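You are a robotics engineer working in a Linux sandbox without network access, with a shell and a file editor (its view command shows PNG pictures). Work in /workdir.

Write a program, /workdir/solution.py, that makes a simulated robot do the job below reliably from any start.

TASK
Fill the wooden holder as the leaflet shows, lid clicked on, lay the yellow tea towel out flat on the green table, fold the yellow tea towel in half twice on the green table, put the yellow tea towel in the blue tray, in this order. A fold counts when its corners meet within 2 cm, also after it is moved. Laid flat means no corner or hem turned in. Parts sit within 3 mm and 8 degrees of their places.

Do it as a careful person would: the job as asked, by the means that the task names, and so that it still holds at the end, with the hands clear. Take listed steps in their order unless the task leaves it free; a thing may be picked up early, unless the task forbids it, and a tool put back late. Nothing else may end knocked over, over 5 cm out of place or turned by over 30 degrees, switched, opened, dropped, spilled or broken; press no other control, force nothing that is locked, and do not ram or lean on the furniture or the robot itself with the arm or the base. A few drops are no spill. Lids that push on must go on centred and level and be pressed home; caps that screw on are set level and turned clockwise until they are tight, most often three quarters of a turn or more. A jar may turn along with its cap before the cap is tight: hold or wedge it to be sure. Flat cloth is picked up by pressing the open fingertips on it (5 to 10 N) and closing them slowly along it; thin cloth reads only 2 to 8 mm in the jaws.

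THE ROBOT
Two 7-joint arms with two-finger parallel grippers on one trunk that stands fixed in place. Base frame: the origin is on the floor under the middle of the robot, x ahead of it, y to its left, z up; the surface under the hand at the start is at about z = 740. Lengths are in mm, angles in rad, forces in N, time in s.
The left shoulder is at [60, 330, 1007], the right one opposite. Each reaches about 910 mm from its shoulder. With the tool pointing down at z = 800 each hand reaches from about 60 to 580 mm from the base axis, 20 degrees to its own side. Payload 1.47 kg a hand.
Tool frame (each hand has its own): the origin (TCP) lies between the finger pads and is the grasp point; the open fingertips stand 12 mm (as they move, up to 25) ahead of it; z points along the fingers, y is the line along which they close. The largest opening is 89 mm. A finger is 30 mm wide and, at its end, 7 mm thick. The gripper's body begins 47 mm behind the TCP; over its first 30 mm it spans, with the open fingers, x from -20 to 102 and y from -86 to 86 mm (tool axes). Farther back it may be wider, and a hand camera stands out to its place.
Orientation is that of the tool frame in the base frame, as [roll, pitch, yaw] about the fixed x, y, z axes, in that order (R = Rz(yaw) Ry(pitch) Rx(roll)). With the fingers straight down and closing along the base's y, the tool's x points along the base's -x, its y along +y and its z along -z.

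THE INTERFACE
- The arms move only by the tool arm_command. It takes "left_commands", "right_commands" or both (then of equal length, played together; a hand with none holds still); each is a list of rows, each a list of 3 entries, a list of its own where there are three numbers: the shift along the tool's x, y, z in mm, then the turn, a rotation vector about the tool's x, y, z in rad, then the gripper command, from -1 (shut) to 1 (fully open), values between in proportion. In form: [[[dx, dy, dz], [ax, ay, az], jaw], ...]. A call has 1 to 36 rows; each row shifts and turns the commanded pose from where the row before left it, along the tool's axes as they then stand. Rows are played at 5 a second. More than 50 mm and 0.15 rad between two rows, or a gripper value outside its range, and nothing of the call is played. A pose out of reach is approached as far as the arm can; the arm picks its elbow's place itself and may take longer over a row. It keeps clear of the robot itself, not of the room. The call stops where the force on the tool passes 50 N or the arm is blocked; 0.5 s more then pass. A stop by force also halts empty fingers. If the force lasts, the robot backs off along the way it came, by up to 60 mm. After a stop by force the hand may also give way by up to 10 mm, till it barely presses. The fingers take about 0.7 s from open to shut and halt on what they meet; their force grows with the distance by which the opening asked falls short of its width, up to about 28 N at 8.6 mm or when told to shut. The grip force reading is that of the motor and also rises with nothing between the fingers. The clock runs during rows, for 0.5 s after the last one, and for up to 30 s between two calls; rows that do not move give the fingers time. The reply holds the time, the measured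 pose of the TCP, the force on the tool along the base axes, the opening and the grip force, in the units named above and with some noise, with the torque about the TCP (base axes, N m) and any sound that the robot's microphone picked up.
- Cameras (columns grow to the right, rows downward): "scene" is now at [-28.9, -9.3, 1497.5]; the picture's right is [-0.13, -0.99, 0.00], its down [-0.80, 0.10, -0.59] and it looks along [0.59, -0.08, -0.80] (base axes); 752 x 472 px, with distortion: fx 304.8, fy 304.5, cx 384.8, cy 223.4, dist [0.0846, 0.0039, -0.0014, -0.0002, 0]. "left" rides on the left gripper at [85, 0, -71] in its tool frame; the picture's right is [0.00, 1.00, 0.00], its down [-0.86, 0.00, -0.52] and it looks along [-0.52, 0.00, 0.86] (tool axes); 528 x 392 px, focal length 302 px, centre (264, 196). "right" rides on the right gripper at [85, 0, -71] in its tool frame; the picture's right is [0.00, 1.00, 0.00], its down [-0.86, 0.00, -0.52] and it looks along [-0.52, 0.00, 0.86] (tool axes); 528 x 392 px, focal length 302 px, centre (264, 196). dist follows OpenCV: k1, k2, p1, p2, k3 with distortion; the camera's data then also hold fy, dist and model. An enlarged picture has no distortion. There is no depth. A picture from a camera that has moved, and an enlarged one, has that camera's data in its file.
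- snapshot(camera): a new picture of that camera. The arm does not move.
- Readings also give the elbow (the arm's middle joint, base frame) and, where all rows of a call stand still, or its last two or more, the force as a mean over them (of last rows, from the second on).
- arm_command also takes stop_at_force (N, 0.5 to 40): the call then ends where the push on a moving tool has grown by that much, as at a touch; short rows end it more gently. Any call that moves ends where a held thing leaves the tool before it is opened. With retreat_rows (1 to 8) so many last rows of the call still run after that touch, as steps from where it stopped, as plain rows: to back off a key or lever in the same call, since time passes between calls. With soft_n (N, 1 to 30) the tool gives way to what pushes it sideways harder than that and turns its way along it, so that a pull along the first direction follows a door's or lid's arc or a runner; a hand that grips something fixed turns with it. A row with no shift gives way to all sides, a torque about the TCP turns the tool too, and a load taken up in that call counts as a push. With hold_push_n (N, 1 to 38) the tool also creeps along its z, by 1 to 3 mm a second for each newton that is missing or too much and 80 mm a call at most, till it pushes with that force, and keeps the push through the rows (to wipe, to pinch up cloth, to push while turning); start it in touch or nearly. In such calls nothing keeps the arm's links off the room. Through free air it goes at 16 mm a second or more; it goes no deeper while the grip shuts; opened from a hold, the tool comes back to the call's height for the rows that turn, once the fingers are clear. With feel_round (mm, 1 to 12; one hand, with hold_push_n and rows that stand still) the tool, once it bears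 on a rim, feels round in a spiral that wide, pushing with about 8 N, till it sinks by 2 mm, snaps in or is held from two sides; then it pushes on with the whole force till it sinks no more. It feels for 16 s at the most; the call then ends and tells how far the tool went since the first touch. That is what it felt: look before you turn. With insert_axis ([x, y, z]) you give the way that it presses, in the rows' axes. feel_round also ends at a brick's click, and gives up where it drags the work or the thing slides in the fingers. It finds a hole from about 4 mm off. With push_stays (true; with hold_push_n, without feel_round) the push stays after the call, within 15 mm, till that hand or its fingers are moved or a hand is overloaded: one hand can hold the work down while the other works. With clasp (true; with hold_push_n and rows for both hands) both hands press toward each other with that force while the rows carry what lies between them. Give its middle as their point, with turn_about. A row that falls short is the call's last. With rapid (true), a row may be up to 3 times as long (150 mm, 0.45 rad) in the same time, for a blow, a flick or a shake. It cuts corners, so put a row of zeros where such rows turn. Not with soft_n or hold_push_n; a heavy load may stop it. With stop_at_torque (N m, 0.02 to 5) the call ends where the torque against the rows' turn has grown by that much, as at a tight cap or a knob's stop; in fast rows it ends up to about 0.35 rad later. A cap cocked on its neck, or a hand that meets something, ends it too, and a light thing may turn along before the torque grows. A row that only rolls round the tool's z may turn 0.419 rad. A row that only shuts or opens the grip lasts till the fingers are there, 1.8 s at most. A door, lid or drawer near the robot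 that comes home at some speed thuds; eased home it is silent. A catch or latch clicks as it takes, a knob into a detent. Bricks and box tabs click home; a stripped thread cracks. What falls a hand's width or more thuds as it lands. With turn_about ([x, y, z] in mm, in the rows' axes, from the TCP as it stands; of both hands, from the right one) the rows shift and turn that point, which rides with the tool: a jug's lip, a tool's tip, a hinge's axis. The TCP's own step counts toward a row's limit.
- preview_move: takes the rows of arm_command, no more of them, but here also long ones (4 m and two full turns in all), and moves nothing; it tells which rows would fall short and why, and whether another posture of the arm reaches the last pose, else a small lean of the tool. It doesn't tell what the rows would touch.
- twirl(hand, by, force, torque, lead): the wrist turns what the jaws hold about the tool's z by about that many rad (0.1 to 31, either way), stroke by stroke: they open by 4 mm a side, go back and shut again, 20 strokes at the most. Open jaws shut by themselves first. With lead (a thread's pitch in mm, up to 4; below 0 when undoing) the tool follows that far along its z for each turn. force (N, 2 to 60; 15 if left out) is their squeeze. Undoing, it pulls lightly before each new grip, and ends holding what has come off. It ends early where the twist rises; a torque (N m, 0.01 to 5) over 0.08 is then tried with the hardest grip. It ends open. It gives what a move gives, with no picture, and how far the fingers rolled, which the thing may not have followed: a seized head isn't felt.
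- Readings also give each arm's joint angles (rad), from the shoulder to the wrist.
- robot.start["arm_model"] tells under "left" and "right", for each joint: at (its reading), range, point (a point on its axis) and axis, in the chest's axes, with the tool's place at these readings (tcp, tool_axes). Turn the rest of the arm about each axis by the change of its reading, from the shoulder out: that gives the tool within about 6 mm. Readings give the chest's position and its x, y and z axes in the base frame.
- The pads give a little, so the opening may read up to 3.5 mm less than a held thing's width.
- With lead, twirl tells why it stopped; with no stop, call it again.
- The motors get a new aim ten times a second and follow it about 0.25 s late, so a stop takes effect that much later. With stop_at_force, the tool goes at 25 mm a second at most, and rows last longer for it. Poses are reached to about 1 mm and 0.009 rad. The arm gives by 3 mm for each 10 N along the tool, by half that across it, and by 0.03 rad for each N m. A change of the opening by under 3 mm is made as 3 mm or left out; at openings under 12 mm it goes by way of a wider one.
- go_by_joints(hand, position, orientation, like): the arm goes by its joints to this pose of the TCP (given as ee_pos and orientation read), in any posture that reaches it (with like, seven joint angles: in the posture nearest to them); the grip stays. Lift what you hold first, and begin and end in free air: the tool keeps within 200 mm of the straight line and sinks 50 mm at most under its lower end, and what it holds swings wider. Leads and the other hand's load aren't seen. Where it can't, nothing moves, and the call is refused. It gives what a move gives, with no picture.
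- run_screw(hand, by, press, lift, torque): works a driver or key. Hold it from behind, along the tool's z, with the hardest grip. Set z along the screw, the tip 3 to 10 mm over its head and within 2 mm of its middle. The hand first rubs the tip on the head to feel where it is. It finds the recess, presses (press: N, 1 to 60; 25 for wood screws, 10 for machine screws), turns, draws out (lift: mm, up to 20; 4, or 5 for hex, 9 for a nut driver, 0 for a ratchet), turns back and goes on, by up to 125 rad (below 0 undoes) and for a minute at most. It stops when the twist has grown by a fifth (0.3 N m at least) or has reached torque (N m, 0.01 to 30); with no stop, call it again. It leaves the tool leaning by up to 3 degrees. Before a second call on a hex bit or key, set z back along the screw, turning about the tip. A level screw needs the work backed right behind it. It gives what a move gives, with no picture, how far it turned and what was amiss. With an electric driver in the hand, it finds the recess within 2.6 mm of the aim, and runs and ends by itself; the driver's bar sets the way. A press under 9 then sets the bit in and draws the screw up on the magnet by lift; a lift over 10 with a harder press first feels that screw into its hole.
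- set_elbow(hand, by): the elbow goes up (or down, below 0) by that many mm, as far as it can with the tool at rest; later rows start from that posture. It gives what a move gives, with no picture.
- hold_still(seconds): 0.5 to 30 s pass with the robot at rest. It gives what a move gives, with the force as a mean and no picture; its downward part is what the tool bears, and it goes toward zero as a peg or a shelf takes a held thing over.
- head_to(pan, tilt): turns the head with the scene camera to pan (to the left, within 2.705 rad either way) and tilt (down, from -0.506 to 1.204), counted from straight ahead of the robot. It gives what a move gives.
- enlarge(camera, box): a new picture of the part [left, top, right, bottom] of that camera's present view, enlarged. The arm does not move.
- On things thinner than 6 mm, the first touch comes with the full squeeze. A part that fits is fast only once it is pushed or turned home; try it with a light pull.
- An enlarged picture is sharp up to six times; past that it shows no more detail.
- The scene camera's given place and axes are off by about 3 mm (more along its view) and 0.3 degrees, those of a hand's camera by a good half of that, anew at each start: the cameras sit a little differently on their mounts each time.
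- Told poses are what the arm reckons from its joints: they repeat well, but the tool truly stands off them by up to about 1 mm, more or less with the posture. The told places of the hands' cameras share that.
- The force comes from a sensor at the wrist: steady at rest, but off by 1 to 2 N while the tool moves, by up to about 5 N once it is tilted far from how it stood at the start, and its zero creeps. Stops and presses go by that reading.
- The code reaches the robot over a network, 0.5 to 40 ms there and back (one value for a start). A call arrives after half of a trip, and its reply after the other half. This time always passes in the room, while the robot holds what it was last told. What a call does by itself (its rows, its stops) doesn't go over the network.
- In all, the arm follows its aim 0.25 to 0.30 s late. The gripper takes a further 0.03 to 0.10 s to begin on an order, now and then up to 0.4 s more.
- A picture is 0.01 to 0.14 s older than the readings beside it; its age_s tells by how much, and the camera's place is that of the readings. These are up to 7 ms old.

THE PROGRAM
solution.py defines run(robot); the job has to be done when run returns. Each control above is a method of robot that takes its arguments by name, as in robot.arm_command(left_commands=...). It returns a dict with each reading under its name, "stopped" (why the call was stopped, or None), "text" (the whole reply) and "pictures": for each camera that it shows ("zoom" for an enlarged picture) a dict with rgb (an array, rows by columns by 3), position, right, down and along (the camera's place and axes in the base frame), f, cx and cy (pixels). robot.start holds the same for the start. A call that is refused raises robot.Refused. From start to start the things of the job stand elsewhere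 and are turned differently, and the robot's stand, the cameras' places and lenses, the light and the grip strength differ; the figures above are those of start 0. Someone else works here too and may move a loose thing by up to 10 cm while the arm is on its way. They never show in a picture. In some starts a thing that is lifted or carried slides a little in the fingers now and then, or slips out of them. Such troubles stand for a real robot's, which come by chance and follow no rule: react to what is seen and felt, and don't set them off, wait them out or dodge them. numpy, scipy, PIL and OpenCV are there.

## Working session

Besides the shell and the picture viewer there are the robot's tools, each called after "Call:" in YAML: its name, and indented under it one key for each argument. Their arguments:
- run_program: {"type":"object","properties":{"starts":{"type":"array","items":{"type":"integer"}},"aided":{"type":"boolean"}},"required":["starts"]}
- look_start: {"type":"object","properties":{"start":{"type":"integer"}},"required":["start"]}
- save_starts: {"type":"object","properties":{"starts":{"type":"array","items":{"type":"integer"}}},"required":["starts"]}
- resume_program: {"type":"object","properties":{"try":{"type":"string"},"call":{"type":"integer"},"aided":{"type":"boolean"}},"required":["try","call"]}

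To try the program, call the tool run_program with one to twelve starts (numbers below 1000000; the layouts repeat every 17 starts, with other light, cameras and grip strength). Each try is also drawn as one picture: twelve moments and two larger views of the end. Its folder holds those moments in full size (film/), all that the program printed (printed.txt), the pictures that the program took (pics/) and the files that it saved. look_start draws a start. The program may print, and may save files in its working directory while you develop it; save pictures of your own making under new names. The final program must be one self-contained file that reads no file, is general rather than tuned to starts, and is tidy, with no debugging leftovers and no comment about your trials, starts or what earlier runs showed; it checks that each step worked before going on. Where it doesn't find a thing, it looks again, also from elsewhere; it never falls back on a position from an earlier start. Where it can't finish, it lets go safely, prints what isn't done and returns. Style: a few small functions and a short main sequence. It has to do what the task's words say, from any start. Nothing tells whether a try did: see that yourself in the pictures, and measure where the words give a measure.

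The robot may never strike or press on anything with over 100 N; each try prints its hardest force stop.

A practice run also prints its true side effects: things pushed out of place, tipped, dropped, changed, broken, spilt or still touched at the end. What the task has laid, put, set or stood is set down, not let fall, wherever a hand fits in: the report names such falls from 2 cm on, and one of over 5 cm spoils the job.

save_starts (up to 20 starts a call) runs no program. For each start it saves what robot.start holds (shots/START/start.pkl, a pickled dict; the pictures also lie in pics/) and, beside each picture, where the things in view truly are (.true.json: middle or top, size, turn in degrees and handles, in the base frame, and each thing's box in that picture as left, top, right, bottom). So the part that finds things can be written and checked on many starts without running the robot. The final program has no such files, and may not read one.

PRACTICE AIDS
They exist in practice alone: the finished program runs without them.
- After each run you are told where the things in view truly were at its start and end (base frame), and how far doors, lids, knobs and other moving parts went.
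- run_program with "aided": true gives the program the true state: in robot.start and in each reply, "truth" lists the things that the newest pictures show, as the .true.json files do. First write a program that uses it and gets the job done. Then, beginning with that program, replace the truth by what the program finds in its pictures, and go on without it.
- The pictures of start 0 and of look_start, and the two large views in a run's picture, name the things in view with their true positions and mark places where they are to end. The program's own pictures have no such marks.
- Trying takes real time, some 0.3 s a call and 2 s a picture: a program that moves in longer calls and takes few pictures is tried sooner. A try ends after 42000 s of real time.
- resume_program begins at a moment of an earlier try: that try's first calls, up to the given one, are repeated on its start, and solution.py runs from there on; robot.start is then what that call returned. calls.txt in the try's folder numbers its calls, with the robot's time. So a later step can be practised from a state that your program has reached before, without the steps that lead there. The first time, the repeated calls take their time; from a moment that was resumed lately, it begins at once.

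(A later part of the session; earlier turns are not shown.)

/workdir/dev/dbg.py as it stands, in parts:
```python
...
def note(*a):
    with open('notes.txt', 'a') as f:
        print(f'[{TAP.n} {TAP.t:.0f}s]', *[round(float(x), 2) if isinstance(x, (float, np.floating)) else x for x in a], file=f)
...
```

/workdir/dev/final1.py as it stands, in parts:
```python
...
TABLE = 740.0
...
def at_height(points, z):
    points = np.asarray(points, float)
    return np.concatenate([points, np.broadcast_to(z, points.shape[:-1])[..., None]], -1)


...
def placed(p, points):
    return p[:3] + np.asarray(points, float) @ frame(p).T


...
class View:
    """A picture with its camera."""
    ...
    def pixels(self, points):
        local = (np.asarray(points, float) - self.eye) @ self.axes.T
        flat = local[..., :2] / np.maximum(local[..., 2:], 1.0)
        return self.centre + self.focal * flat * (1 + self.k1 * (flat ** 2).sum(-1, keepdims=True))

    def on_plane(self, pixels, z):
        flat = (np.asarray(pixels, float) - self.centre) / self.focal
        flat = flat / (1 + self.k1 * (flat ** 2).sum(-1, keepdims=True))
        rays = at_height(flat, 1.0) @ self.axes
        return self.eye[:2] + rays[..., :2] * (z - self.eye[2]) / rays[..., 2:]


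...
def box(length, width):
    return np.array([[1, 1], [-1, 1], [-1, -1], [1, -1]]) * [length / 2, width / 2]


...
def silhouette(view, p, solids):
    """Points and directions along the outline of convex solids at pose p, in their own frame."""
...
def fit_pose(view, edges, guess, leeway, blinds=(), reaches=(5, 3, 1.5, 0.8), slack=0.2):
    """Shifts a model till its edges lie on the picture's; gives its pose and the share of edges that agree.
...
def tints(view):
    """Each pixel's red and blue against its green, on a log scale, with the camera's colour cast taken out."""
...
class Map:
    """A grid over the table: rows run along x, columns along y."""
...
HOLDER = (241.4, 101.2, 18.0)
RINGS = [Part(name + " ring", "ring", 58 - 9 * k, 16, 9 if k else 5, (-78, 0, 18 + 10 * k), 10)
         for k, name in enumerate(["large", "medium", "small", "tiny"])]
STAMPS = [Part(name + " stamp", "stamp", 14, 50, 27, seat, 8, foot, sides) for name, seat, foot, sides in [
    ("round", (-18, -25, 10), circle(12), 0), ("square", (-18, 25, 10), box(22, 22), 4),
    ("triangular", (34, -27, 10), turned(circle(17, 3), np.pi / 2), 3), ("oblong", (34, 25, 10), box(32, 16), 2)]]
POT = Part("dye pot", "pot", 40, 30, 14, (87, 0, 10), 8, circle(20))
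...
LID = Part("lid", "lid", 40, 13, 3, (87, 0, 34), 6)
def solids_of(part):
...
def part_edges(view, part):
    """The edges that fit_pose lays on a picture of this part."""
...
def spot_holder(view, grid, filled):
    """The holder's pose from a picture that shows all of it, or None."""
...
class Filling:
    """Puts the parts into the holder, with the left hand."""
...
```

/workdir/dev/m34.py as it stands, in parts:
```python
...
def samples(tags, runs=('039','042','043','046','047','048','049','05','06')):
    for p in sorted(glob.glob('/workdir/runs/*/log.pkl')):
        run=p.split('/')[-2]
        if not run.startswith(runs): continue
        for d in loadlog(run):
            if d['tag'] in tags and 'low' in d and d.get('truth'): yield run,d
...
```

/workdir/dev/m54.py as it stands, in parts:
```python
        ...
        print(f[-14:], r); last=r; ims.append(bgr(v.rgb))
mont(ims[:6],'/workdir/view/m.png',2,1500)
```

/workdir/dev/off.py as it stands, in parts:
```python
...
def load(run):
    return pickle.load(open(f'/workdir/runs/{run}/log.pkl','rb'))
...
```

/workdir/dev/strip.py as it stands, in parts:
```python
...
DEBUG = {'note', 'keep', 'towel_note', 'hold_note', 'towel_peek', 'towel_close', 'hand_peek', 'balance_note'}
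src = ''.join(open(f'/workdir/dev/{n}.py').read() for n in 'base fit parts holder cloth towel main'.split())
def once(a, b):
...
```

Call:
run_program:
  starts: [192,193,194,195,196,197,198,199,200,201,202,203]

```text
start 192: the program ran to its end; ended at 1472 s after 715 calls; force stops 0; side effects: none; picture: runs/091_start192/film.png
truly, at the start (base frame, mm): wooden holder middle [706.0, 272.0, 769.0], turned 99.0 degrees; large pastry ring middle [528.0, 387.0, 748.0], turned 176.0 degrees; medium pastry ring middle [651.0, 471.0, 748.0], turned 173.0 degrees; small pastry ring middle [582.0, 307.0, 748.0], turned -101.0 degrees; tiny pastry ring middle [450.0, 218.0, 748.0], turned 157.0 degrees; round cake stamp middle [514.0, 96.0, 765.0], turned -100.0 degrees; square cake stamp middle [575.0, 144.0, 765.0], turned 46.0 degrees; triangular cake stamp middle [581.0, 561.0, 765.0], turned 177.0 degrees; oblong cake stamp middle [516.0, 255.0, 765.0], turned -97.0 degrees; dye pot middle [493.0, 536.0, 755.0], turned 156.0 degrees; dye pot lid middle [470.0, 466.0, 746.0], turned -72.0 degrees; yellow tea towel middle [628.0, -58.0, 761.0], its own corners [[529.0, -99.0, 741.0], [639.0, -159.0, 757.0], [762.0, 2.0, 741.0], [639.0, 66.0, 741.0]], 24% lying open; green table top [765.0, 0.0, 740.0], turned -90.0 degrees; tray top [744.0, -426.0, 744.0], turned -87.0 degrees
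truly, at the end (base frame, mm): wooden holder middle [705.0, 273.0, 769.0], turned 99.0 degrees; large pastry ring middle [718.0, 197.0, 766.0], turned 158.0 degrees; medium pastry ring middle [718.0, 197.0, 776.0], turned 147.0 degrees; small pastry ring middle [718.0, 197.0, 786.0], turned -112.0 degrees; tiny pastry ring middle [718.0, 196.0, 796.0], turned 162.0 degrees; round cake stamp middle [732.0, 259.0, 775.0], turned -64.0 degrees; square cake stamp middle [683.0, 252.0, 775.0], turned 99.0 degrees; triangular cake stamp middle [722.0, 311.0, 775.0], turned 99.0 degrees; oblong cake stamp middle [675.0, 304.0, 775.0], turned -81.0 degrees; dye pot middle [692.0, 360.0, 765.0], turned 137.0 degrees; dye pot lid middle [692.0, 360.0, 781.0], turned -82.0 degrees; yellow tea towel middle [744.0, -417.0, 749.0], its own corners [[632.0, -352.0, 761.0], [630.0, -359.0, 745.0], [625.0, -352.0, 747.0], [629.0, -352.0, 751.0]], 25% lying open; green table top [765.0, 0.0, 740.0], turned -90.0 degrees; tray top [744.0, -426.0, 744.0], turned -87.0 degrees
The holder is filled, and the towel lies folded in the tray.

start 193: the program ran to its end; ended at 920 s after 483 calls; force stops 0; side effects: none; picture: runs/091_start193/film.png
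truly, at the start (base frame, mm): wooden holder middle [591.0, 251.0, 769.0], turned 79.0 degrees; large pastry ring middle [430.0, 303.0, 748.0], turned -78.0 degrees; medium pastry ring middle [523.0, 474.0, 748.0], turned -172.0 degrees; small pastry ring middle [358.0, 222.0, 748.0], turned -178.0 degrees; tiny pastry ring middle [347.0, 100.0, 748.0], turned 161.0 degrees; round cake stamp middle [417.0, 371.0, 765.0], turned -101.0 degrees; square cake stamp middle [365.0, 152.0, 765.0], turned -107.0 degrees; triangular cake stamp middle [339.0, 298.0, 765.0], turned -110.0 degrees; oblong cake stamp middle [417.0, 153.0, 765.0], turned -70.0 degrees; dye pot middle [321.0, 425.0, 755.0], turned -70.0 degrees; dye pot lid middle [290.0, 217.0, 746.0], turned 85.0 degrees; yellow tea towel middle [443.0, -94.0, 760.0], its own corners [[332.0, -105.0, 741.0], [401.0, -201.0, 741.0], [599.0, -102.0, 741.0], [473.0, 30.0, 741.0]], 29% lying open; green table top [615.0, -50.0, 740.0], turned -90.0 degrees; tray top [600.0, -350.0, 744.0], turned -115.0 degrees; blue tray middle [600.0, -350.0, 752.0], turned -115.0 degrees
truly, at the end (base frame, mm): wooden holder middle [591.0, 251.0, 769.0], turned 79.0 degrees; large pastry ring middle [576.0, 174.0, 766.0], turned -62.0 degrees; medium pastry ring middle [576.0, 175.0, 776.0], turned 153.0 degrees; small pastry ring middle [575.0, 175.0, 786.0], turned -175.0 degrees; tiny pastry ring middle [576.0, 175.0, 796.0], turned -138.0 degrees; round cake stamp middle [613.0, 229.0, 775.0], turned -116.0 degrees; square cake stamp middle [563.0, 239.0, 775.0], turned -101.0 degrees; triangular cake stamp middle [625.0, 276.0, 775.0], turned -161.0 degrees; oblong cake stamp middle [573.0, 289.0, 775.0], turned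 -101.0 degrees; dye pot middle [606.0, 337.0, 765.0], turned -100.0 degrees; dye pot lid middle [606.0, 337.0, 781.0], turned 100.0 degrees; yellow tea towel middle [578.0, -388.0, 748.0], its own corners [[494.0, -286.0, 747.0], [502.0, -276.0, 750.0], [501.0, -278.0, 752.0], [495.0, -291.0, 745.0]], 26% lying open; green table top [615.0, -50.0, 740.0], turned -90.0 degrees; tray top [574.0, -385.0, 744.0], turned -109.0 degrees; blue tray middle [574.0, -385.0, 752.0], turned -109.0 degrees
Stopped, as the round stamp does not sit in its place. Not done: fill the holder

start 194: the program ran to its end; ended at 3939 s after 1659 calls; force stops 0; side effects: none; picture: runs/091_start194/film.png
truly, at the start (base frame, mm): wooden holder middle [655.0, 288.0, 769.0], turned -87.0 degrees; large pastry ring middle [518.0, 339.0, 748.0], turned -12.0 degrees; medium pastry ring middle [620.0, 485.0, 748.0], turned -125.0 degrees; small pastry ring middle [537.0, 260.0, 748.0], turned 1.0 degrees; tiny pastry ring middle [466.0, 82.0, 748.0], turned -48.0 degrees; round cake stamp middle [461.0, 535.0, 765.0], turned 40.0 degrees; square cake stamp middle [398.0, 301.0, 765.0], turned 178.0 degrees; triangular cake stamp middle [429.0, 451.0, 765.0], turned 13.0 degrees; oblong cake stamp middle [399.0, 365.0, 765.0], turned 41.0 degrees; dye pot middle [366.0, 153.0, 755.0], turned 34.0 degrees; dye pot lid middle [506.0, 171.0, 746.0], turned -120.0 degrees; yellow tea towel middle [587.0, -55.0, 759.0], its own corners [[485.0, -65.0, 741.0], [556.0, -154.0, 770.0], [728.0, -47.0, 741.0], [652.0, 78.0, 741.0]], 26% lying open; green table top [665.0, 0.0, 740.0], turned -90.0 degrees; tray top [534.0, -362.0, 744.0], turned -99.0 degrees; blue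 tray middle [534.0, -362.0, 752.0], turned -99.0 degrees
truly, at the end (base frame, mm): wooden holder middle [656.0, 288.0, 769.0], turned -87.0 degrees; large pastry ring middle [652.0, 367.0, 766.0], turned -10.0 degrees; medium pastry ring middle [651.0, 367.0, 776.0], turned -137.0 degrees; small pastry ring middle [652.0, 366.0, 786.0], turned 13.0 degrees; tiny pastry ring middle [652.0, 366.0, 796.0], turned -12.0 degrees; round cake stamp middle [630.0, 305.0, 775.0], turned 16.0 degrees; square cake stamp middle [680.0, 308.0, 775.0], turned -177.0 degrees; triangular cake stamp middle [628.0, 256.0, 775.0], turned 33.0 degrees; oblong cake stamp middle [682.0, 256.0, 775.0], turned 93.0 degrees; dye pot middle [660.0, 202.0, 765.0], turned 67.0 degrees; dye pot lid middle [660.0, 202.0, 781.0], turned -97.0 degrees; yellow tea towel middle [535.0, -358.0, 749.0], its own corners [[436.0, -272.0, 748.0], [434.0, -278.0, 753.0], [437.0, -266.0, 749.0], [434.0, -274.0, 749.0]], 26% lying open; green table top [665.0, 0.0, 740.0], turned -90.0 degrees; tray top [534.0, -362.0, 744.0], turned -99.0 degrees; blue tray middle [534.0, -362.0, 752.0], turned -99.0 degrees
The holder is filled, and the towel lies folded in the tray.

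start 195: the program ran to its end; ended at 984 s after 508 calls; force stops 0; side effects: none; picture: runs/091_start195/film.png
truly, at the start (base frame, mm): wooden holder middle [565.0, 370.0, 769.0], turned -90.0 degrees; large pastry ring middle [379.0, 270.0, 748.0], turned 50.0 degrees; medium pastry ring middle [356.0, 401.0, 748.0], turned -91.0 degrees; small pastry ring middle [365.0, 555.0, 748.0], turned -169.0 degrees; tiny pastry ring middle [476.0, 176.0, 748.0], turned 175.0 degrees; round cake stamp middle [469.0, 481.0, 765.0], turned 125.0 degrees; square cake stamp middle [653.0, 382.0, 765.0], turned 33.0 degrees; triangular cake stamp middle [412.0, 473.0, 765.0], turned 47.0 degrees; oblong cake stamp middle [474.0, 260.0, 765.0], turned 93.0 degrees; dye pot middle [347.0, 135.0, 755.0], turned 138.0 degrees; dye pot lid middle [292.0, 378.0, 746.0], turned -77.0 degrees; yellow tea towel middle [497.0, 26.0, 760.0], its own corners [[402.0, -21.0, 741.0], [492.0, -75.0, 741.0], [636.0, 60.0, 741.0], [470.0, 130.0, 741.0]], 26% lying open; green table top [615.0, 0.0, 740.0], turned -90.0 degrees; tray top [496.0, -304.0, 744.0], turned -82.0 degrees; blue tray middle [496.0, -304.0, 752.0], turned -82.0 degrees; holder leaflet middle [818.0, 354.0, 873.0], turned -83.0 degrees
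truly, at the end (base frame, mm): wooden holder middle [565.0, 370.0, 769.0], turned -90.0 degrees; large pastry ring middle [564.0, 448.0, 766.0], turned 73.0 degrees; medium pastry ring middle [565.0, 449.0, 776.0], turned -90.0 degrees; small pastry ring middle [565.0, 448.0, 786.0], turned 168.0 degrees; tiny pastry ring middle [564.0, 447.0, 796.0], turned -134.0 degrees; round cake stamp middle [540.0, 388.0, 775.0], turned 104.0 degrees; square cake stamp middle [591.0, 388.0, 775.0], turned 0.0 degrees; triangular cake stamp middle [535.0, 340.0, 775.0], turned 30.0 degrees; oblong cake stamp middle [591.0, 336.0, 775.0], turned 90.0 degrees; dye pot middle [565.0, 283.0, 765.0], turned 171.0 degrees; dye pot lid middle [565.0, 283.0, 781.0], turned -89.0 degrees; yellow tea towel middle [498.0, -299.0, 748.0], its own corners [[375.0, -247.0, 745.0], [377.0, -242.0, 745.0], [381.0, -243.0, 752.0], [376.0, -256.0, 745.0]], 26% lying open; green table top [615.0, 0.0, 740.0], turned -90.0 degrees; tray top [496.0, -304.0, 744.0], turned -82.0 degrees; blue tray middle [496.0, -304.0, 752.0], turned -82.0 degrees
The holder is filled, and the towel lies folded in the tray.

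start 196: the program ran to its end; ended at 3235 s after 1388 calls; force stops 0; side effects: none; picture: runs/091_start196/film.png
truly, at the start (base frame, mm): wooden holder middle [761.0, 284.0, 769.0], turned -91.0 degrees; large pastry ring middle [627.0, 208.0, 748.0], turned -57.0 degrees; medium pastry ring middle [519.0, 405.0, 748.0], turned 91.0 degrees; small pastry ring middle [566.0, 86.0, 748.0], turned 103.0 degrees; tiny pastry ring middle [548.0, 252.0, 748.0], turned 161.0 degrees; round cake stamp middle [507.0, 479.0, 765.0], turned -123.0 degrees; square cake stamp middle [448.0, 356.0, 765.0], turned 57.0 degrees; triangular cake stamp middle [667.0, 336.0, 765.0], turned -136.0 degrees; oblong cake stamp middle [586.0, 393.0, 765.0], turned 99.0 degrees; dye pot middle [662.0, 474.0, 755.0], turned -25.0 degrees; dye pot lid middle [487.0, 265.0, 746.0], turned -109.0 degrees; yellow tea towel middle [717.0, -80.0, 760.0], its own corners [[635.0, -123.0, 741.0], [722.0, -200.0, 752.0], [864.0, -25.0, 741.0], [720.0, 72.0, 741.0]], 28% lying open; green table top [765.0, -50.0, 740.0], turned -90.0 degrees; tray top [605.0, -466.0, 744.0], turned -91.0 degrees
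truly, at the end (base frame, mm): wooden holder middle [761.0, 284.0, 769.0], turned -91.0 degrees; large pastry ring middle [762.0, 362.0, 766.0], turned -43.0 degrees; medium pastry ring middle [762.0, 363.0, 776.0], turned 83.0 degrees; small pastry ring middle [763.0, 362.0, 786.0], turned 131.0 degrees; tiny pastry ring middle [763.0, 362.0, 796.0], turned 158.0 degrees; round cake stamp middle [737.0, 303.0, 775.0], turned -144.0 degrees; square cake stamp middle [787.0, 302.0, 775.0], turned 89.0 degrees; triangular cake stamp middle [739.0, 251.0, 775.0], turned -91.0 degrees; oblong cake stamp middle [786.0, 250.0, 775.0], turned 89.0 degrees; dye pot middle [758.0, 198.0, 765.0], turned -38.0 degrees; dye pot lid middle [758.0, 198.0, 781.0], turned -102.0 degrees; yellow tea towel middle [602.0, -455.0, 748.0], its own corners [[487.0, -389.0, 751.0], [490.0, -382.0, 752.0], [492.0, -385.0, 754.0], [487.0, -391.0, 745.0]], 26% lying open; green table top [765.0, -50.0, 740.0], turned -90.0 degrees; tray top [605.0, -466.0, 744.0], turned -91.0 degrees; blue tray middle [605.0, -466.0, 752.0], turned -91.0 degrees
The holder is filled, and the towel lies folded in the tray.

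start 197: the program ran to its end; ended at 1807 s after 883 calls; force stops 0; side effects: none; picture: runs/091_start197/film.png
truly, at the start (base frame, mm): wooden holder middle [767.0, 304.0, 769.0], turned -89.0 degrees; large pastry ring middle [685.0, 87.0, 748.0], turned -65.0 degrees; medium pastry ring middle [553.0, 75.0, 748.0], turned 56.0 degrees; small pastry ring middle [632.0, 283.0, 748.0], turned -10.0 degrees; tiny pastry ring middle [460.0, 15.0, 748.0], turned -58.0 degrees; round cake stamp middle [613.0, 360.0, 765.0], turned -69.0 degrees; square cake stamp middle [530.0, 313.0, 765.0], turned 70.0 degrees; triangular cake stamp middle [458.0, 381.0, 765.0], turned 121.0 degrees; oblong cake stamp middle [526.0, 242.0, 765.0], turned -163.0 degrees; dye pot middle [459.0, 300.0, 755.0], turned -99.0 degrees; dye pot lid middle [606.0, 428.0, 746.0], turned 73.0 degrees; yellow tea towel middle [652.0, -126.0, 760.0], its own corners [[578.0, -207.0, 741.0], [672.0, -240.0, 741.0], [771.0, -30.0, 741.0], [622.0, 39.0, 741.0]], 30% lying open; green table top [765.0, -100.0, 740.0], turned -90.0 degrees; tray top [668.0, -534.0, 744.0], turned -95.0 degrees
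truly, at the end (base frame, mm): wooden holder middle [766.0, 304.0, 769.0], turned -88.0 degrees; large pastry ring middle [763.0, 381.0, 766.0], turned -5.0 degrees; medium pastry ring middle [763.0, 381.0, 776.0], turned 88.0 degrees; small pastry ring middle [763.0, 381.0, 786.0], turned -5.0 degrees; tiny pastry ring middle [763.0, 382.0, 796.0], turned -16.0 degrees; round cake stamp middle [740.0, 320.0, 775.0], turned -70.0 degrees; square cake stamp middle [790.0, 322.0, 775.0], turned 91.0 degrees; triangular cake stamp middle [739.0, 265.0, 775.0], turned 152.0 degrees; oblong cake stamp middle [791.0, 270.0, 775.0], turned -88.0 degrees; dye pot middle [767.0, 216.0, 765.0], turned -93.0 degrees; dye pot lid middle [767.0, 216.0, 781.0], turned 65.0 degrees; yellow tea towel middle [661.0, -532.0, 750.0], its own corners [[559.0, -452.0, 756.0], [585.0, -488.0, 745.0], [558.0, -459.0, 750.0], [559.0, -450.0, 747.0]], 25% lying open; green table top [765.0, -100.0, 740.0], turned -90.0 degrees; tray top [668.0, -534.0, 744.0], turned -95.0 degrees
The holder is filled, and the towel lies folded in the tray.

start 198: the program ran to its end; ended at 3182 s after 1412 calls; force stops 0; side effects: none; picture: runs/091_start198/film.png
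truly, at the start (base frame, mm): wooden holder middle [720.0, 318.0, 769.0], turned -78.0 degrees; large pastry ring middle [523.0, 335.0, 748.0], turned -78.0 degrees; medium pastry ring middle [511.0, 421.0, 748.0], turned -74.0 degrees; small pastry ring middle [603.0, 367.0, 748.0], turned 146.0 degrees; tiny pastry ring middle [589.0, 32.0, 748.0], turned 135.0 degrees; round cake stamp middle [654.0, 122.0, 765.0], turned -144.0 degrees; square cake stamp middle [604.0, 137.0, 765.0], turned -117.0 degrees; triangular cake stamp middle [597.0, 278.0, 765.0], turned -71.0 degrees; oblong cake stamp middle [520.0, 85.0, 765.0], turned 120.0 degrees; dye pot middle [592.0, 456.0, 755.0], turned 144.0 degrees; dye pot lid middle [514.0, 254.0, 746.0], turned 62.0 degrees; yellow tea towel middle [620.0, -151.0, 759.0], its own corners [[512.0, -153.0, 741.0], [609.0, -230.0, 763.0], [768.0, -154.0, 742.0], [682.0, -29.0, 741.0]], 26% lying open; green table top [765.0, -100.0, 740.0], turned -90.0 degrees; tray top [702.0, -488.0, 744.0], turned -71.0 degrees
truly, at the end (base frame, mm): wooden holder middle [720.0, 318.0, 769.0], turned -78.0 degrees; large pastry ring middle [704.0, 394.0, 766.0], turned -73.0 degrees; medium pastry ring middle [703.0, 394.0, 776.0], turned -79.0 degrees; small pastry ring middle [704.0, 394.0, 786.0], turned 147.0 degrees; tiny pastry ring middle [705.0, 394.0, 796.0], turned 172.0 degrees; round cake stamp middle [692.0, 330.0, 775.0], turned -112.0 degrees; square cake stamp middle [740.0, 341.0, 775.0], turned -79.0 degrees; triangular cake stamp middle [706.0, 280.0, 775.0], turned -78.0 degrees; oblong cake stamp middle [752.0, 289.0, 775.0], turned 102.0 degrees; dye pot middle [737.0, 233.0, 765.0], turned 144.0 degrees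; dye pot lid middle [737.0, 233.0, 781.0], turned 83.0 degrees; yellow tea towel middle [716.0, -507.0, 750.0], its own corners [[585.0, -475.0, 751.0], [588.0, -469.0, 750.0], [589.0, -472.0, 758.0], [595.0, -480.0, 745.0]], 25% lying open; green table top [765.0, -100.0, 740.0], turned -90.0 degrees; tray top [715.0, -517.0, 744.0], turned -75.0 degrees
The holder is filled, and the towel lies folded in the tray.

start 199: the program ran to its end; ended at 272 s after 220 calls; force stops 0; side effects: none; picture: runs/091_start199/film.png
truly, at the start (base frame, mm): wooden holder middle [622.0, 407.0, 769.0], turned -92.0 degrees; large pastry ring middle [601.0, 165.0, 748.0], turned -37.0 degrees; medium pastry ring middle [486.0, 443.0, 748.0], turned 132.0 degrees; small pastry ring middle [409.0, 252.0, 748.0], turned 3.0 degrees; tiny pastry ring middle [369.0, 382.0, 748.0], turned 63.0 degrees; round cake stamp middle [550.0, 249.0, 765.0], turned -3.0 degrees; square cake stamp middle [477.0, 322.0, 765.0], turned -129.0 degrees; triangular cake stamp middle [412.0, 483.0, 765.0], turned -152.0 degrees; oblong cake stamp middle [480.0, 149.0, 765.0], turned -132.0 degrees; dye pot middle [407.0, 105.0, 755.0], turned -101.0 degrees; dye pot lid middle [496.0, 236.0, 746.0], turned 88.0 degrees; yellow tea towel middle [550.0, -89.0, 760.0], its own corners [[467.0, -149.0, 741.0], [586.0, -192.0, 764.0], [685.0, -18.0, 747.0], [508.0, 10.0, 741.0]], 23% lying open; green table top [665.0, -50.0, 740.0], turned -90.0 degrees; tray top [630.0, -363.0, 744.0], turned -73.0 degrees; holder leaflet middle [861.0, 254.0, 873.0], turned -87.0 degrees
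truly, at the end (base frame, mm): wooden holder middle [622.0, 407.0, 769.0], turned -92.0 degrees; large pastry ring middle [625.0, 485.0, 766.0], turned 17.0 degrees; medium pastry ring middle [625.0, 486.0, 776.0], turned 133.0 degrees; small pastry ring middle [626.0, 485.0, 786.0], turned 29.0 degrees; tiny pastry ring middle [626.0, 485.0, 796.0], turned 69.0 degrees; round cake stamp middle [598.0, 426.0, 775.0], turned -2.0 degrees; square cake stamp middle [647.0, 424.0, 775.0], turned -92.0 degrees; triangular cake stamp middle [592.0, 371.0, 775.0], turned 148.0 degrees; oblong cake stamp middle [646.0, 373.0, 775.0], turned -93.0 degrees; dye pot middle [618.0, 321.0, 765.0], turned -71.0 degrees; dye pot lid middle [618.0, 321.0, 781.0], turned 99.0 degrees; yellow tea towel middle [550.0, -89.0, 760.0], its own corners [[467.0, -149.0, 741.0], [586.0, -192.0, 764.0], [685.0, -18.0, 747.0], [508.0, 10.0, 741.0]], 23% lying open; green table top [665.0, -50.0, 740.0], turned -90.0 degrees; tray top [630.0, -363.0, 744.0], turned -73.0 degrees
Stopped, as the square stamp does not sit in its place. Not done: fill the holder, lay the towel out flat, fold it once, fold it again, put it in the tray

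start 200: the program ran to its end; ended at 1803 s after 965 calls; force stops 0; side effects: none; picture: runs/091_start200/film.png
truly, at the start (base frame, mm): wooden holder middle [575.0, 172.0, 769.0], turned -92.0 degrees; large pastry ring middle [336.0, 275.0, 748.0], turned 72.0 degrees; medium pastry ring middle [525.0, 387.0, 748.0], turned -121.0 degrees; small pastry ring middle [417.0, 167.0, 748.0], turned -6.0 degrees; tiny pastry ring middle [307.0, 21.0, 748.0], turned -160.0 degrees; round cake stamp middle [404.0, 232.0, 765.0], turned 107.0 degrees; square cake stamp middle [472.0, 242.0, 765.0], turned 146.0 degrees; triangular cake stamp middle [478.0, 134.0, 765.0], turned 110.0 degrees; oblong cake stamp middle [453.0, 80.0, 765.0], turned -33.0 degrees; dye pot middle [354.0, 393.0, 755.0], turned -160.0 degrees; dye pot lid middle [445.0, 350.0, 746.0], turned 121.0 degrees; yellow tea towel middle [535.0, -128.0, 759.0], its own corners [[452.0, -205.0, 741.0], [564.0, -243.0, 741.0], [671.0, -49.0, 743.0], [504.0, 4.0, 741.0]], 30% lying open; green table top [615.0, -100.0, 740.0], turned -90.0 degrees; tray top [546.0, -438.0, 744.0], turned -91.0 degrees; holder leaflet middle [789.0, 198.0, 873.0], turned -76.0 degrees; blue tray middle [546.0, -438.0, 752.0], turned -91.0 degrees
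truly, at the end (base frame, mm): wooden holder middle [575.0, 172.0, 769.0], turned -92.0 degrees; large pastry ring middle [577.0, 251.0, 766.0], turned 73.0 degrees; medium pastry ring middle [578.0, 250.0, 776.0], turned -62.0 degrees; small pastry ring middle [577.0, 249.0, 786.0], turned 21.0 degrees; tiny pastry ring middle [578.0, 250.0, 796.0], turned -119.0 degrees; round cake stamp middle [550.0, 191.0, 775.0], turned 121.0 degrees; square cake stamp middle [601.0, 189.0, 775.0], turned 178.0 degrees; triangular cake stamp middle [544.0, 136.0, 775.0], turned 148.0 degrees; oblong cake stamp middle [599.0, 137.0, 775.0], turned -94.0 degrees; dye pot middle [571.0, 86.0, 765.0], turned -172.0 degrees; dye pot lid middle [571.0, 86.0, 781.0], turned 121.0 degrees; yellow tea towel middle [549.0, -466.0, 748.0], its own corners [[437.0, -394.0, 746.0], [435.0, -395.0, 754.0], [436.0, -396.0, 756.0], [439.0, -397.0, 745.0]], 26% lying open; green table top [615.0, -100.0, 740.0], turned -90.0 degrees; tray top [545.0, -471.0, 744.0], turned -91.0 degrees; blue tray middle [545.0, -471.0, 752.0], turned -91.0 degrees
The holder is filled, and the towel lies folded in the tray.

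start 201: the program ran to its end; ended at 956 s after 505 calls; force stops 0; side effects: none; picture: runs/091_start201/film.png
truly, at the start (base frame, mm): wooden holder middle [684.0, 386.0, 769.0], turned -90.0 degrees; large pastry ring middle [432.0, 34.0, 748.0], turned 30.0 degrees; medium pastry ring middle [626.0, 139.0, 748.0], turned -53.0 degrees; small pastry ring middle [415.0, 147.0, 748.0], turned 141.0 degrees; tiny pastry ring middle [561.0, 416.0, 748.0], turned -170.0 degrees; round cake stamp middle [550.0, 491.0, 765.0], turned 56.0 degrees; square cake stamp middle [518.0, 170.0, 765.0], turned -93.0 degrees; triangular cake stamp middle [391.0, 252.0, 765.0], turned -90.0 degrees; oblong cake stamp middle [559.0, 268.0, 765.0], turned -130.0 degrees; dye pot middle [585.0, 345.0, 755.0], turned 0.0 degrees; dye pot lid middle [483.0, 286.0, 746.0], turned 12.0 degrees; yellow tea towel middle [629.0, -91.0, 760.0], its own corners [[531.0, -128.0, 741.0], [621.0, -206.0, 754.0], [764.0, -40.0, 741.0], [644.0, 44.0, 741.0]], 26% lying open; green table top [715.0, -50.0, 740.0], turned -90.0 degrees; tray top [556.0, -425.0, 744.0], turned -89.0 degrees
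truly, at the end (base frame, mm): wooden holder middle [684.0, 387.0, 769.0], turned -90.0 degrees; large pastry ring middle [684.0, 465.0, 766.0], turned 84.0 degrees; medium pastry ring middle [683.0, 465.0, 776.0], turned -21.0 degrees; small pastry ring middle [683.0, 465.0, 786.0], turned -179.0 degrees; tiny pastry ring middle [684.0, 465.0, 796.0], turned -167.0 degrees; round cake stamp middle [659.0, 405.0, 775.0], turned 37.0 degrees; square cake stamp middle [710.0, 405.0, 775.0], turned -90.0 degrees; triangular cake stamp middle [661.0, 353.0, 775.0], turned -90.0 degrees; oblong cake stamp middle [708.0, 353.0, 775.0], turned -90.0 degrees; dye pot middle [684.0, 299.0, 765.0], turned -1.0 degrees; dye pot lid middle [684.0, 299.0, 781.0], turned 18.0 degrees; yellow tea towel middle [559.0, -421.0, 748.0], its own corners [[448.0, -349.0, 749.0], [445.0, -358.0, 745.0], [445.0, -354.0, 747.0], [446.0, -349.0, 747.0]], 26% lying open; green table top [715.0, -50.0, 740.0], turned -90.0 degrees; tray top [556.0, -425.0, 744.0], turned -89.0 degrees; blue tray middle [556.0, -425.0, 752.0], turned -89.0 degrees
The holder is filled, and the towel lies folded in the tray.

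start 202: the program ran to its end; ended at 1176 s after 577 calls; force stops 0; side effects: none; picture: runs/091_start202/film.png
truly, at the start (base frame, mm): wooden holder middle [713.0, 298.0, 769.0], turned -91.0 degrees; large pastry ring middle [534.0, 19.0, 748.0], turned 66.0 degrees; medium pastry ring middle [472.0, 445.0, 748.0], turned -121.0 degrees; small pastry ring middle [754.0, 126.0, 748.0], turned -61.0 degrees; tiny pastry ring middle [621.0, 388.0, 748.0], turned 37.0 degrees; round cake stamp middle [639.0, 120.0, 765.0], turned 88.0 degrees; square cake stamp middle [488.0, 200.0, 765.0], turned 26.0 degrees; triangular cake stamp middle [587.0, 239.0, 765.0], turned -53.0 degrees; oblong cake stamp middle [620.0, 330.0, 765.0], turned 1.0 degrees; dye pot middle [554.0, 428.0, 755.0], turned -98.0 degrees; dye pot lid middle [503.0, 299.0, 746.0], turned -118.0 degrees; yellow tea towel middle [612.0, -102.0, 760.0], its own corners [[526.0, -167.0, 741.0], [644.0, -206.0, 770.0], [747.0, -32.0, 741.0], [569.0, 29.0, 741.0]], 29% lying open; green table top [765.0, -100.0, 740.0], turned -90.0 degrees; tray top [626.0, -548.0, 744.0], turned -93.0 degrees
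truly, at the end (base frame, mm): wooden holder middle [713.0, 298.0, 769.0], turned -90.0 degrees; large pastry ring middle [715.0, 376.0, 766.0], turned 108.0 degrees; medium pastry ring middle [713.0, 376.0, 776.0], turned -132.0 degrees; small pastry ring middle [714.0, 376.0, 786.0], turned -17.0 degrees; tiny pastry ring middle [714.0, 376.0, 796.0], turned 36.0 degrees; round cake stamp middle [688.0, 316.0, 775.0], turned 108.0 degrees; square cake stamp middle [739.0, 316.0, 775.0], turned 0.0 degrees; triangular cake stamp middle [690.0, 264.0, 775.0], turned -90.0 degrees; oblong cake stamp middle [739.0, 264.0, 775.0], turned -90.0 degrees; dye pot middle [712.0, 212.0, 765.0], turned -103.0 degrees; dye pot lid middle [712.0, 212.0, 781.0], turned -114.0 degrees; yellow tea towel middle [628.0, -541.0, 749.0], its own corners [[521.0, -465.0, 754.0], [522.0, -468.0, 745.0], [516.0, -467.0, 747.0], [521.0, -462.0, 748.0]], 25% lying open; green table top [765.0, -100.0, 740.0], turned -90.0 degrees; tray top [626.0, -548.0, 744.0], turned -93.0 degrees
The holder is filled, and the towel lies folded in the tray.

start 203: the program ran to its end; ended at 1082 s after 535 calls; force stops 0; side effects: none; picture: runs/091_start203/film.png
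truly, at the start (base frame, mm): wooden holder middle [707.0, 356.0, 769.0], turned -97.0 degrees; large pastry ring middle [561.0, 255.0, 748.0], turned -70.0 degrees; medium pastry ring middle [583.0, 447.0, 748.0], turned -109.0 degrees; small pastry ring middle [453.0, 281.0, 748.0], turned 175.0 degrees; tiny pastry ring middle [424.0, 167.0, 748.0], turned 103.0 degrees; round cake stamp middle [609.0, 371.0, 765.0], turned 58.0 degrees; square cake stamp middle [564.0, 133.0, 765.0], turned -41.0 degrees; triangular cake stamp middle [406.0, 380.0, 765.0], turned -37.0 degrees; oblong cake stamp middle [518.0, 44.0, 765.0], turned 32.0 degrees; dye pot middle [484.0, 376.0, 755.0], turned -169.0 degrees; dye pot lid middle [445.0, 447.0, 746.0], turned -149.0 degrees; yellow tea towel middle [658.0, -111.0, 760.0], its own corners [[556.0, -107.0, 741.0], [625.0, -204.0, 741.0], [804.0, -104.0, 741.0], [702.0, -9.0, 741.0]], 25% lying open; green table top [715.0, -50.0, 740.0], turned -90.0 degrees; tray top [692.0, -394.0, 744.0], turned -74.0 degrees; blue tray middle [692.0, -394.0, 752.0], turned -74.0 degrees
truly, at the end (base frame, mm): wooden holder middle [707.0, 356.0, 769.0], turned -97.0 degrees; large pastry ring middle [716.0, 434.0, 766.0], turned -52.0 degrees; medium pastry ring middle [717.0, 434.0, 776.0], turned -113.0 degrees; small pastry ring middle [718.0, 434.0, 786.0], turned -169.0 degrees; tiny pastry ring middle [716.0, 434.0, 796.0], turned 136.0 degrees; round cake stamp middle [685.0, 377.0, 775.0], turned 47.0 degrees; square cake stamp middle [734.0, 371.0, 775.0], turned -7.0 degrees; triangular cake stamp middle [681.0, 325.0, 775.0], turned -97.0 degrees; oblong cake stamp middle [727.0, 320.0, 775.0], turned 83.0 degrees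; dye pot middle [696.0, 270.0, 765.0], turned 178.0 degrees; dye pot lid middle [696.0, 270.0, 781.0], turned -180.0 degrees; yellow tea towel middle [719.0, -428.0, 748.0], its own corners [[599.0, -374.0, 752.0], [601.0, -379.0, 745.0], [597.0, -375.0, 746.0], [597.0, -373.0, 751.0]], 26% lying open; green table top [715.0, -50.0, 740.0], turned -90.0 degrees; tray top [711.0, -431.0, 744.0], turned -80.0 degrees
The holder is filled, and the towel lies folded in the tray.
```

```bash
cd /workdir/runs; ls 091_start199/pics | tail -12; tail -8 091_start199/calls.txt | cut -c1-200; ls 091_start193/pics | tail -8; cat 091_start199/pics/$(ls 091_start199/pics | grep json | tail -1); ls 091_start194/pics | wc -l
```

```text
223_zoom.json
223_zoom.png
226_left.json
226_left.png
232_left.json
232_left.png
233_zoom.json
233_zoom.png
252_left.json
252_left.png
253_zoom.json
253_zoom.png
213 263.9 s arm_command
214 265.1 s arm_command
215 265.9 s arm_command
216 266.9 s arm_command
217 269.9 s arm_command
218 269.9 s snapshot
219 270.2 s enlarge
220 272.1 s go_by_joints
523_scene.json
523_scene.png
524_zoom.json
524_zoom.png
526_left.json
526_left.png
527_zoom.json
527_zoom.png
{"position": [708.5, 420.2, 1020.2], "right": [0.1337, -0.991, 0.0019], "down": [-0.8482, -0.1135, 0.5175], "along": [-0.5125, -0.0708, -0.8557], "f": 993.5, "cx": 326.6, "cy": 517.2, "age_s": 0.093}564
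```

```bash
cd /workdir/dev && cat > u0.py <<'E'
import sys, json, glob, os, numpy as np, cv2
from PIL import Image
np.set_printoptions(precision=2, suppress=True, linewidth=200)
def note(*a): pass
def keep(*a,**k): pass
for n in 'base fit parts holder cloth towel'.split(): exec(open(f'/workdir/dev/{n}.py').read())
def pic(path):
    d=json.load(open(path.replace('.png','.json'))); d['rgb']=np.array(Image.open(path).convert('RGB')); return View(d)
def pics(run,kind=''):
    return sorted(glob.glob(f'/workdir/runs/{run}/pics/*{kind}.png'),key=lambda p:int(os.path.basename(p).split('_')[0]))
def sheet(ims,cols,k=1.0):
    h=max(i.shape[0] for i in ims); w=max(i.shape[1] for i in ims); rows=-(-len(ims)//cols)
    S=np.zeros((rows*h,cols*w,3),np.uint8)
    for j,i in enumerate(ims): S[j//cols*h:j//cols*h+i.shape[0], j%cols*w:j%cols*w+i.shape[1]]=i
    cv2.imwrite('/workdir/view/m.png',cv2.resize(S,None,fx=k,fy=k,interpolation=cv2.INTER_AREA))
E
cat > u1.py <<'E'
from u0 import *
ims=[]
for run in sorted(glob.glob('/workdir/runs/091_*')):
    run=os.path.basename(run); v=pic(pics(run,'left')[-1])
    c=v.on_plane([264,300],TABLE)
    H=spot_holder(v,Map(c-260,c+260,4),RINGS+STAMPS+[POT,LID])
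    F=Filling(None,None); F.holder=H.copy(); F.holder[2]=740
    out=[]
    im=v.rgb[...,::-1].copy()
    for part in STAMPS+[RINGS[-1],LID]:
        seat=F.seat(part)
        p,share=fit_pose(v,part_edges(v,part),seat,[3,3,0,0.1*bool(part.sides),0,0],slack=0.4)
        out.append(f'{(p-seat)[:2].round(1)} {share:.2f}')
    cv2.polylines(im,[np.int32(v.pixels(placed(F.holder,at_height(box(*HOLDER[:2]),18))))],True,(255,0,0),1)
    print(run,H[:3].round(1),np.degrees(H[3]).round(1),*out)
    if run[-3:] in('193','199'): ims+=[im,pic(pics(run,'zoom')[-1]).rgb[...,::-1]]
sheet(ims,2)
E
python3 u1.py
```

```text
091_start192 [703.6 273.6 741.6] 99.3 [-0.4 -0.7] 0.55 [-0.6  0.2] 0.55 [-0.4 -0.3] 0.86 [-0.6  0.9] 0.71 [ 0.3 -0.5] 0.69 [0.2 1.1] 0.94
091_start193 [591.6 248.6 741.1] 79.4 [ 0.5 -0.3] 0.44 [-0.5 -0.1] 0.75 [-0.6  0. ] 0.88 [0.1 0. ] 0.73 [0.  0.5] 0.62 [-1.1  0.9] 0.94
091_start194 [656.7 288.6 736.1] 93.2 [ 2.  -0.7] 0.26 [ 2.3 -0.4] 0.19 [ 1.2 -7.5] 0.30 [ 2.6 -4.7] 0.36 [ 5.7 -0.7] 0.19 [ 4.  -5.7] 0.29
091_start195 [566.5 371.3 739.2] 90.1 [ 1.9 -0.4] 0.17 [ 0.4 -0.9] 0.21 [ 0.3 -2.6] 0.23 [2.  3.1] 0.27 [ 5.1 -1.7] 0.17 [ 3.1 -4.2] 0.20
091_start196 [764.  284.1 742.5] 88.6 [ 5.5 -0.3] 0.25 [-2.2 -5. ] 0.21 [-0.5 -4.1] 0.23 [-1.5  4.9] 0.23 [ 4.2 -0.6] 0.17 [ 1.1 -3.3] 0.16
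091_start197 [765.  303.7 737.1] 91.6 [-3.6 -5.5] 0.31 [-0.3 -4.7] 0.27 [ 0.6 -1.9] 0.24 [0.6 3.8] 0.26 [ 3.9 -2. ] 0.17 [-2.7 -5. ] 0.32
091_start198 [718.6 318.5 740.1] 102.0 [ 0.2 -1. ] 0.14 [ 1.1 -1.4] 0.22 [0.1 1.7] 0.17 [ 2.1 -4.4] 0.31 [ 5.5 -0.7] 0.17 [ 2.8 -4.6] 0.22
091_start199 [624.3 408.1 741.6] 87.9 [ 2.5 -1.3] 0.25 [-0.  -0.2] 0.19 [0. 0.] 0.00 [0.4 3.3] 0.22 [5.3 0. ] 0.16 [-4.2 -3.2] 0.24
091_start200 [576.8 171.9 740.9] 88.4 [ 2.4 -1.3] 0.30 [ 0.  -0.2] 0.15 [0.5 2.8] 0.21 [ 0.6 -3.8] 0.29 [ 2.7 -4.1] 0.17 [-4.8 -3.7] 0.28
091_start201 [685.3 388.  742.8] 90.0 [-0.1 -5.3] 0.25 [-3.7 -2.4] 0.22 [-0.5  2. ] 0.18 [0.5 4.2] 0.26 [ 3.9 -3.1] 0.20 [ 7.9 -4.1] 0.34
091_start202 [713.8 297.6 743.7] 89.4 [1.5 3.4] 0.26 [-0.1 -2.6] 0.15 [-0.5  1.5] 0.18 [-0.1 -6.1] 0.26 [ 4.6 -1.2] 0.17 [ 8.  -4.2] 0.28
091_start203 [705.3 356.  737. ] 82.5 [ 1.5 -4.7] 0.23 [ 1.9 -2.3] 0.16 [1.2 0.6] 0.21 [3.1 2.3] 0.31 [5.4 0. ] 0.17 [ 1.4 -4.9] 0.19
```

View /workdir/view/m.png

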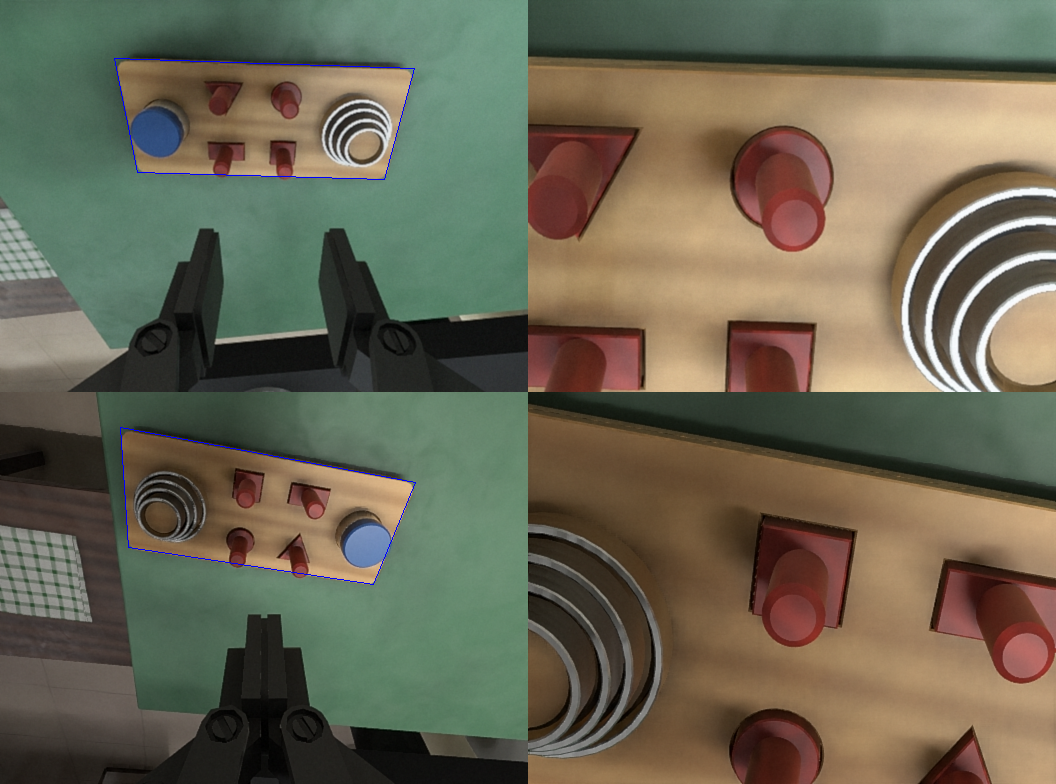

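```bash
cd /workdir/dev && cat > u2.py <<'E'
from u0 import *
import pickle
S=[]
for p in sorted(glob.glob('/workdir/runs/*/log.pkl')):
    run=p.split('/')[-2]
    if not os.path.exists(p.replace('log.pkl','notes.txt')) or '] check ' not in open(p.replace('log.pkl','notes.txt')).read(): continue
    with open(p,'rb') as f:
        while True:
            try: d=pickle.load(f)
            except Exception: break
            if d['tag']=='filled':
                S.append((run,{k:d[k] for k in('rgb','eye','axes','focal','centre','k1')},d['holder']))
for run in sorted(glob.glob('/workdir/runs/091_*')):
    run=os.path.basename(run); v=pic(pics(run,'left')[-1]); c=v.on_plane([264,300],TABLE)
    H=spot_holder(v,Map(c-260,c+260,4),RINGS+STAMPS+[POT,LID])
    if run[-3:] not in('192','193'): H[3]+=np.pi
    S.append((run,vars(v),H))
pickle.dump(S,open('filled.pkl','wb')); print(len(S))
E
time python3 u2.py
cat > u3.py <<'E'
from u0 import *
import pickle
S=pickle.load(open('filled.pkl','rb'))
R=[]
for run,d,H in S:
    v=View.__new__(View); v.__dict__.update(d)
    F=Filling(None,None); F.holder=H; row=[]
    tint=80*tints(v)[0]
    for part in STAMPS+[RINGS[-1],LID]:
        seat=F.seat(part); lee=[3,3,0,0.1*bool(part.sides),0,0]
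        p,share=fit_pose(v,part_edges(v,part),seat,lee,slack=0.4)
        if part.kind=='stamp':
            sol=[np.maximum(s,[-np.inf,-np.inf,part.depth]) for s in solids_of(part)]
            e=lambda p:[(tint,*silhouette(v,p,sol))]
        else: e=part_edges(v,part)
        q,s2=fit_pose(v,e,seat,lee,slack=0.8)
        n,s3=fit_pose(v,e,seat+[-25,12,0,0,0,0],lee,slack=0.8)
        row.append([share,np.linalg.norm((p-seat)[:2]),s2,np.linalg.norm((q-seat)[:2]),s3])
    R.append(row)
R=np.array(R)
for k,n in enumerate('share off new newoff neg'.split()):
    print(n); print(np.percentile(R[...,k],[0,3,50,97,100],axis=0))
E
time python3 u3.py
```

```text
80
share
[[0.44 0.5  0.53 0.59 0.54 0.66]
 [0.55 0.55 0.6  0.62 0.55 0.7 ]
 [0.64 0.73 0.74 0.77 0.64 0.85]
 [0.71 0.9  0.94 0.94 0.86 0.94]
 [0.76 0.93 0.98 0.95 0.91 0.96]]
off
[[0.06 0.09 0.12 0.06 0.12 0.03]
 [0.14 0.12 0.18 0.22 0.17 0.17]
 [0.55 0.62 0.69 0.72 0.7  0.85]
 [1.07 1.21 1.35 1.38 1.34 1.3 ]
 [1.26 1.24 1.48 1.66 1.59 1.48]]
new
[[0.63 0.7  0.75 0.75 0.59 0.78]
 [0.77 0.77 0.81 0.8  0.61 0.81]
 [0.95 0.96 0.96 0.97 0.88 0.92]
 [1.   1.   1.   1.   0.98 1.  ]
 [1.   1.   1.   1.   1.   1.  ]]
newoff
[[0.05 0.13 0.16 0.06 0.12 0.03]
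 [0.08 0.22 0.19 0.11 0.17 0.17]
 [0.49 0.73 0.78 0.55 0.7  0.85]
 [1.08 1.34 1.5  1.26 1.34 1.3 ]
 [1.31 1.57 1.64 1.36 1.59 1.48]]
neg
[[0.   0.   0.   0.   0.07 0.  ]
 [0.   0.   0.   0.   0.09 0.  ]
 [0.   0.   0.   0.14 0.14 0.  ]
 [0.22 0.18 0.2  0.19 0.2  0.  ]
 [0.23 0.22 0.25 0.19 0.29 0.05]]
real	0m9.693s
user	0m3.270s
sys	0m2.283s

real	0m24.021s
user	0m23.712s
sys	0m0.508s
```

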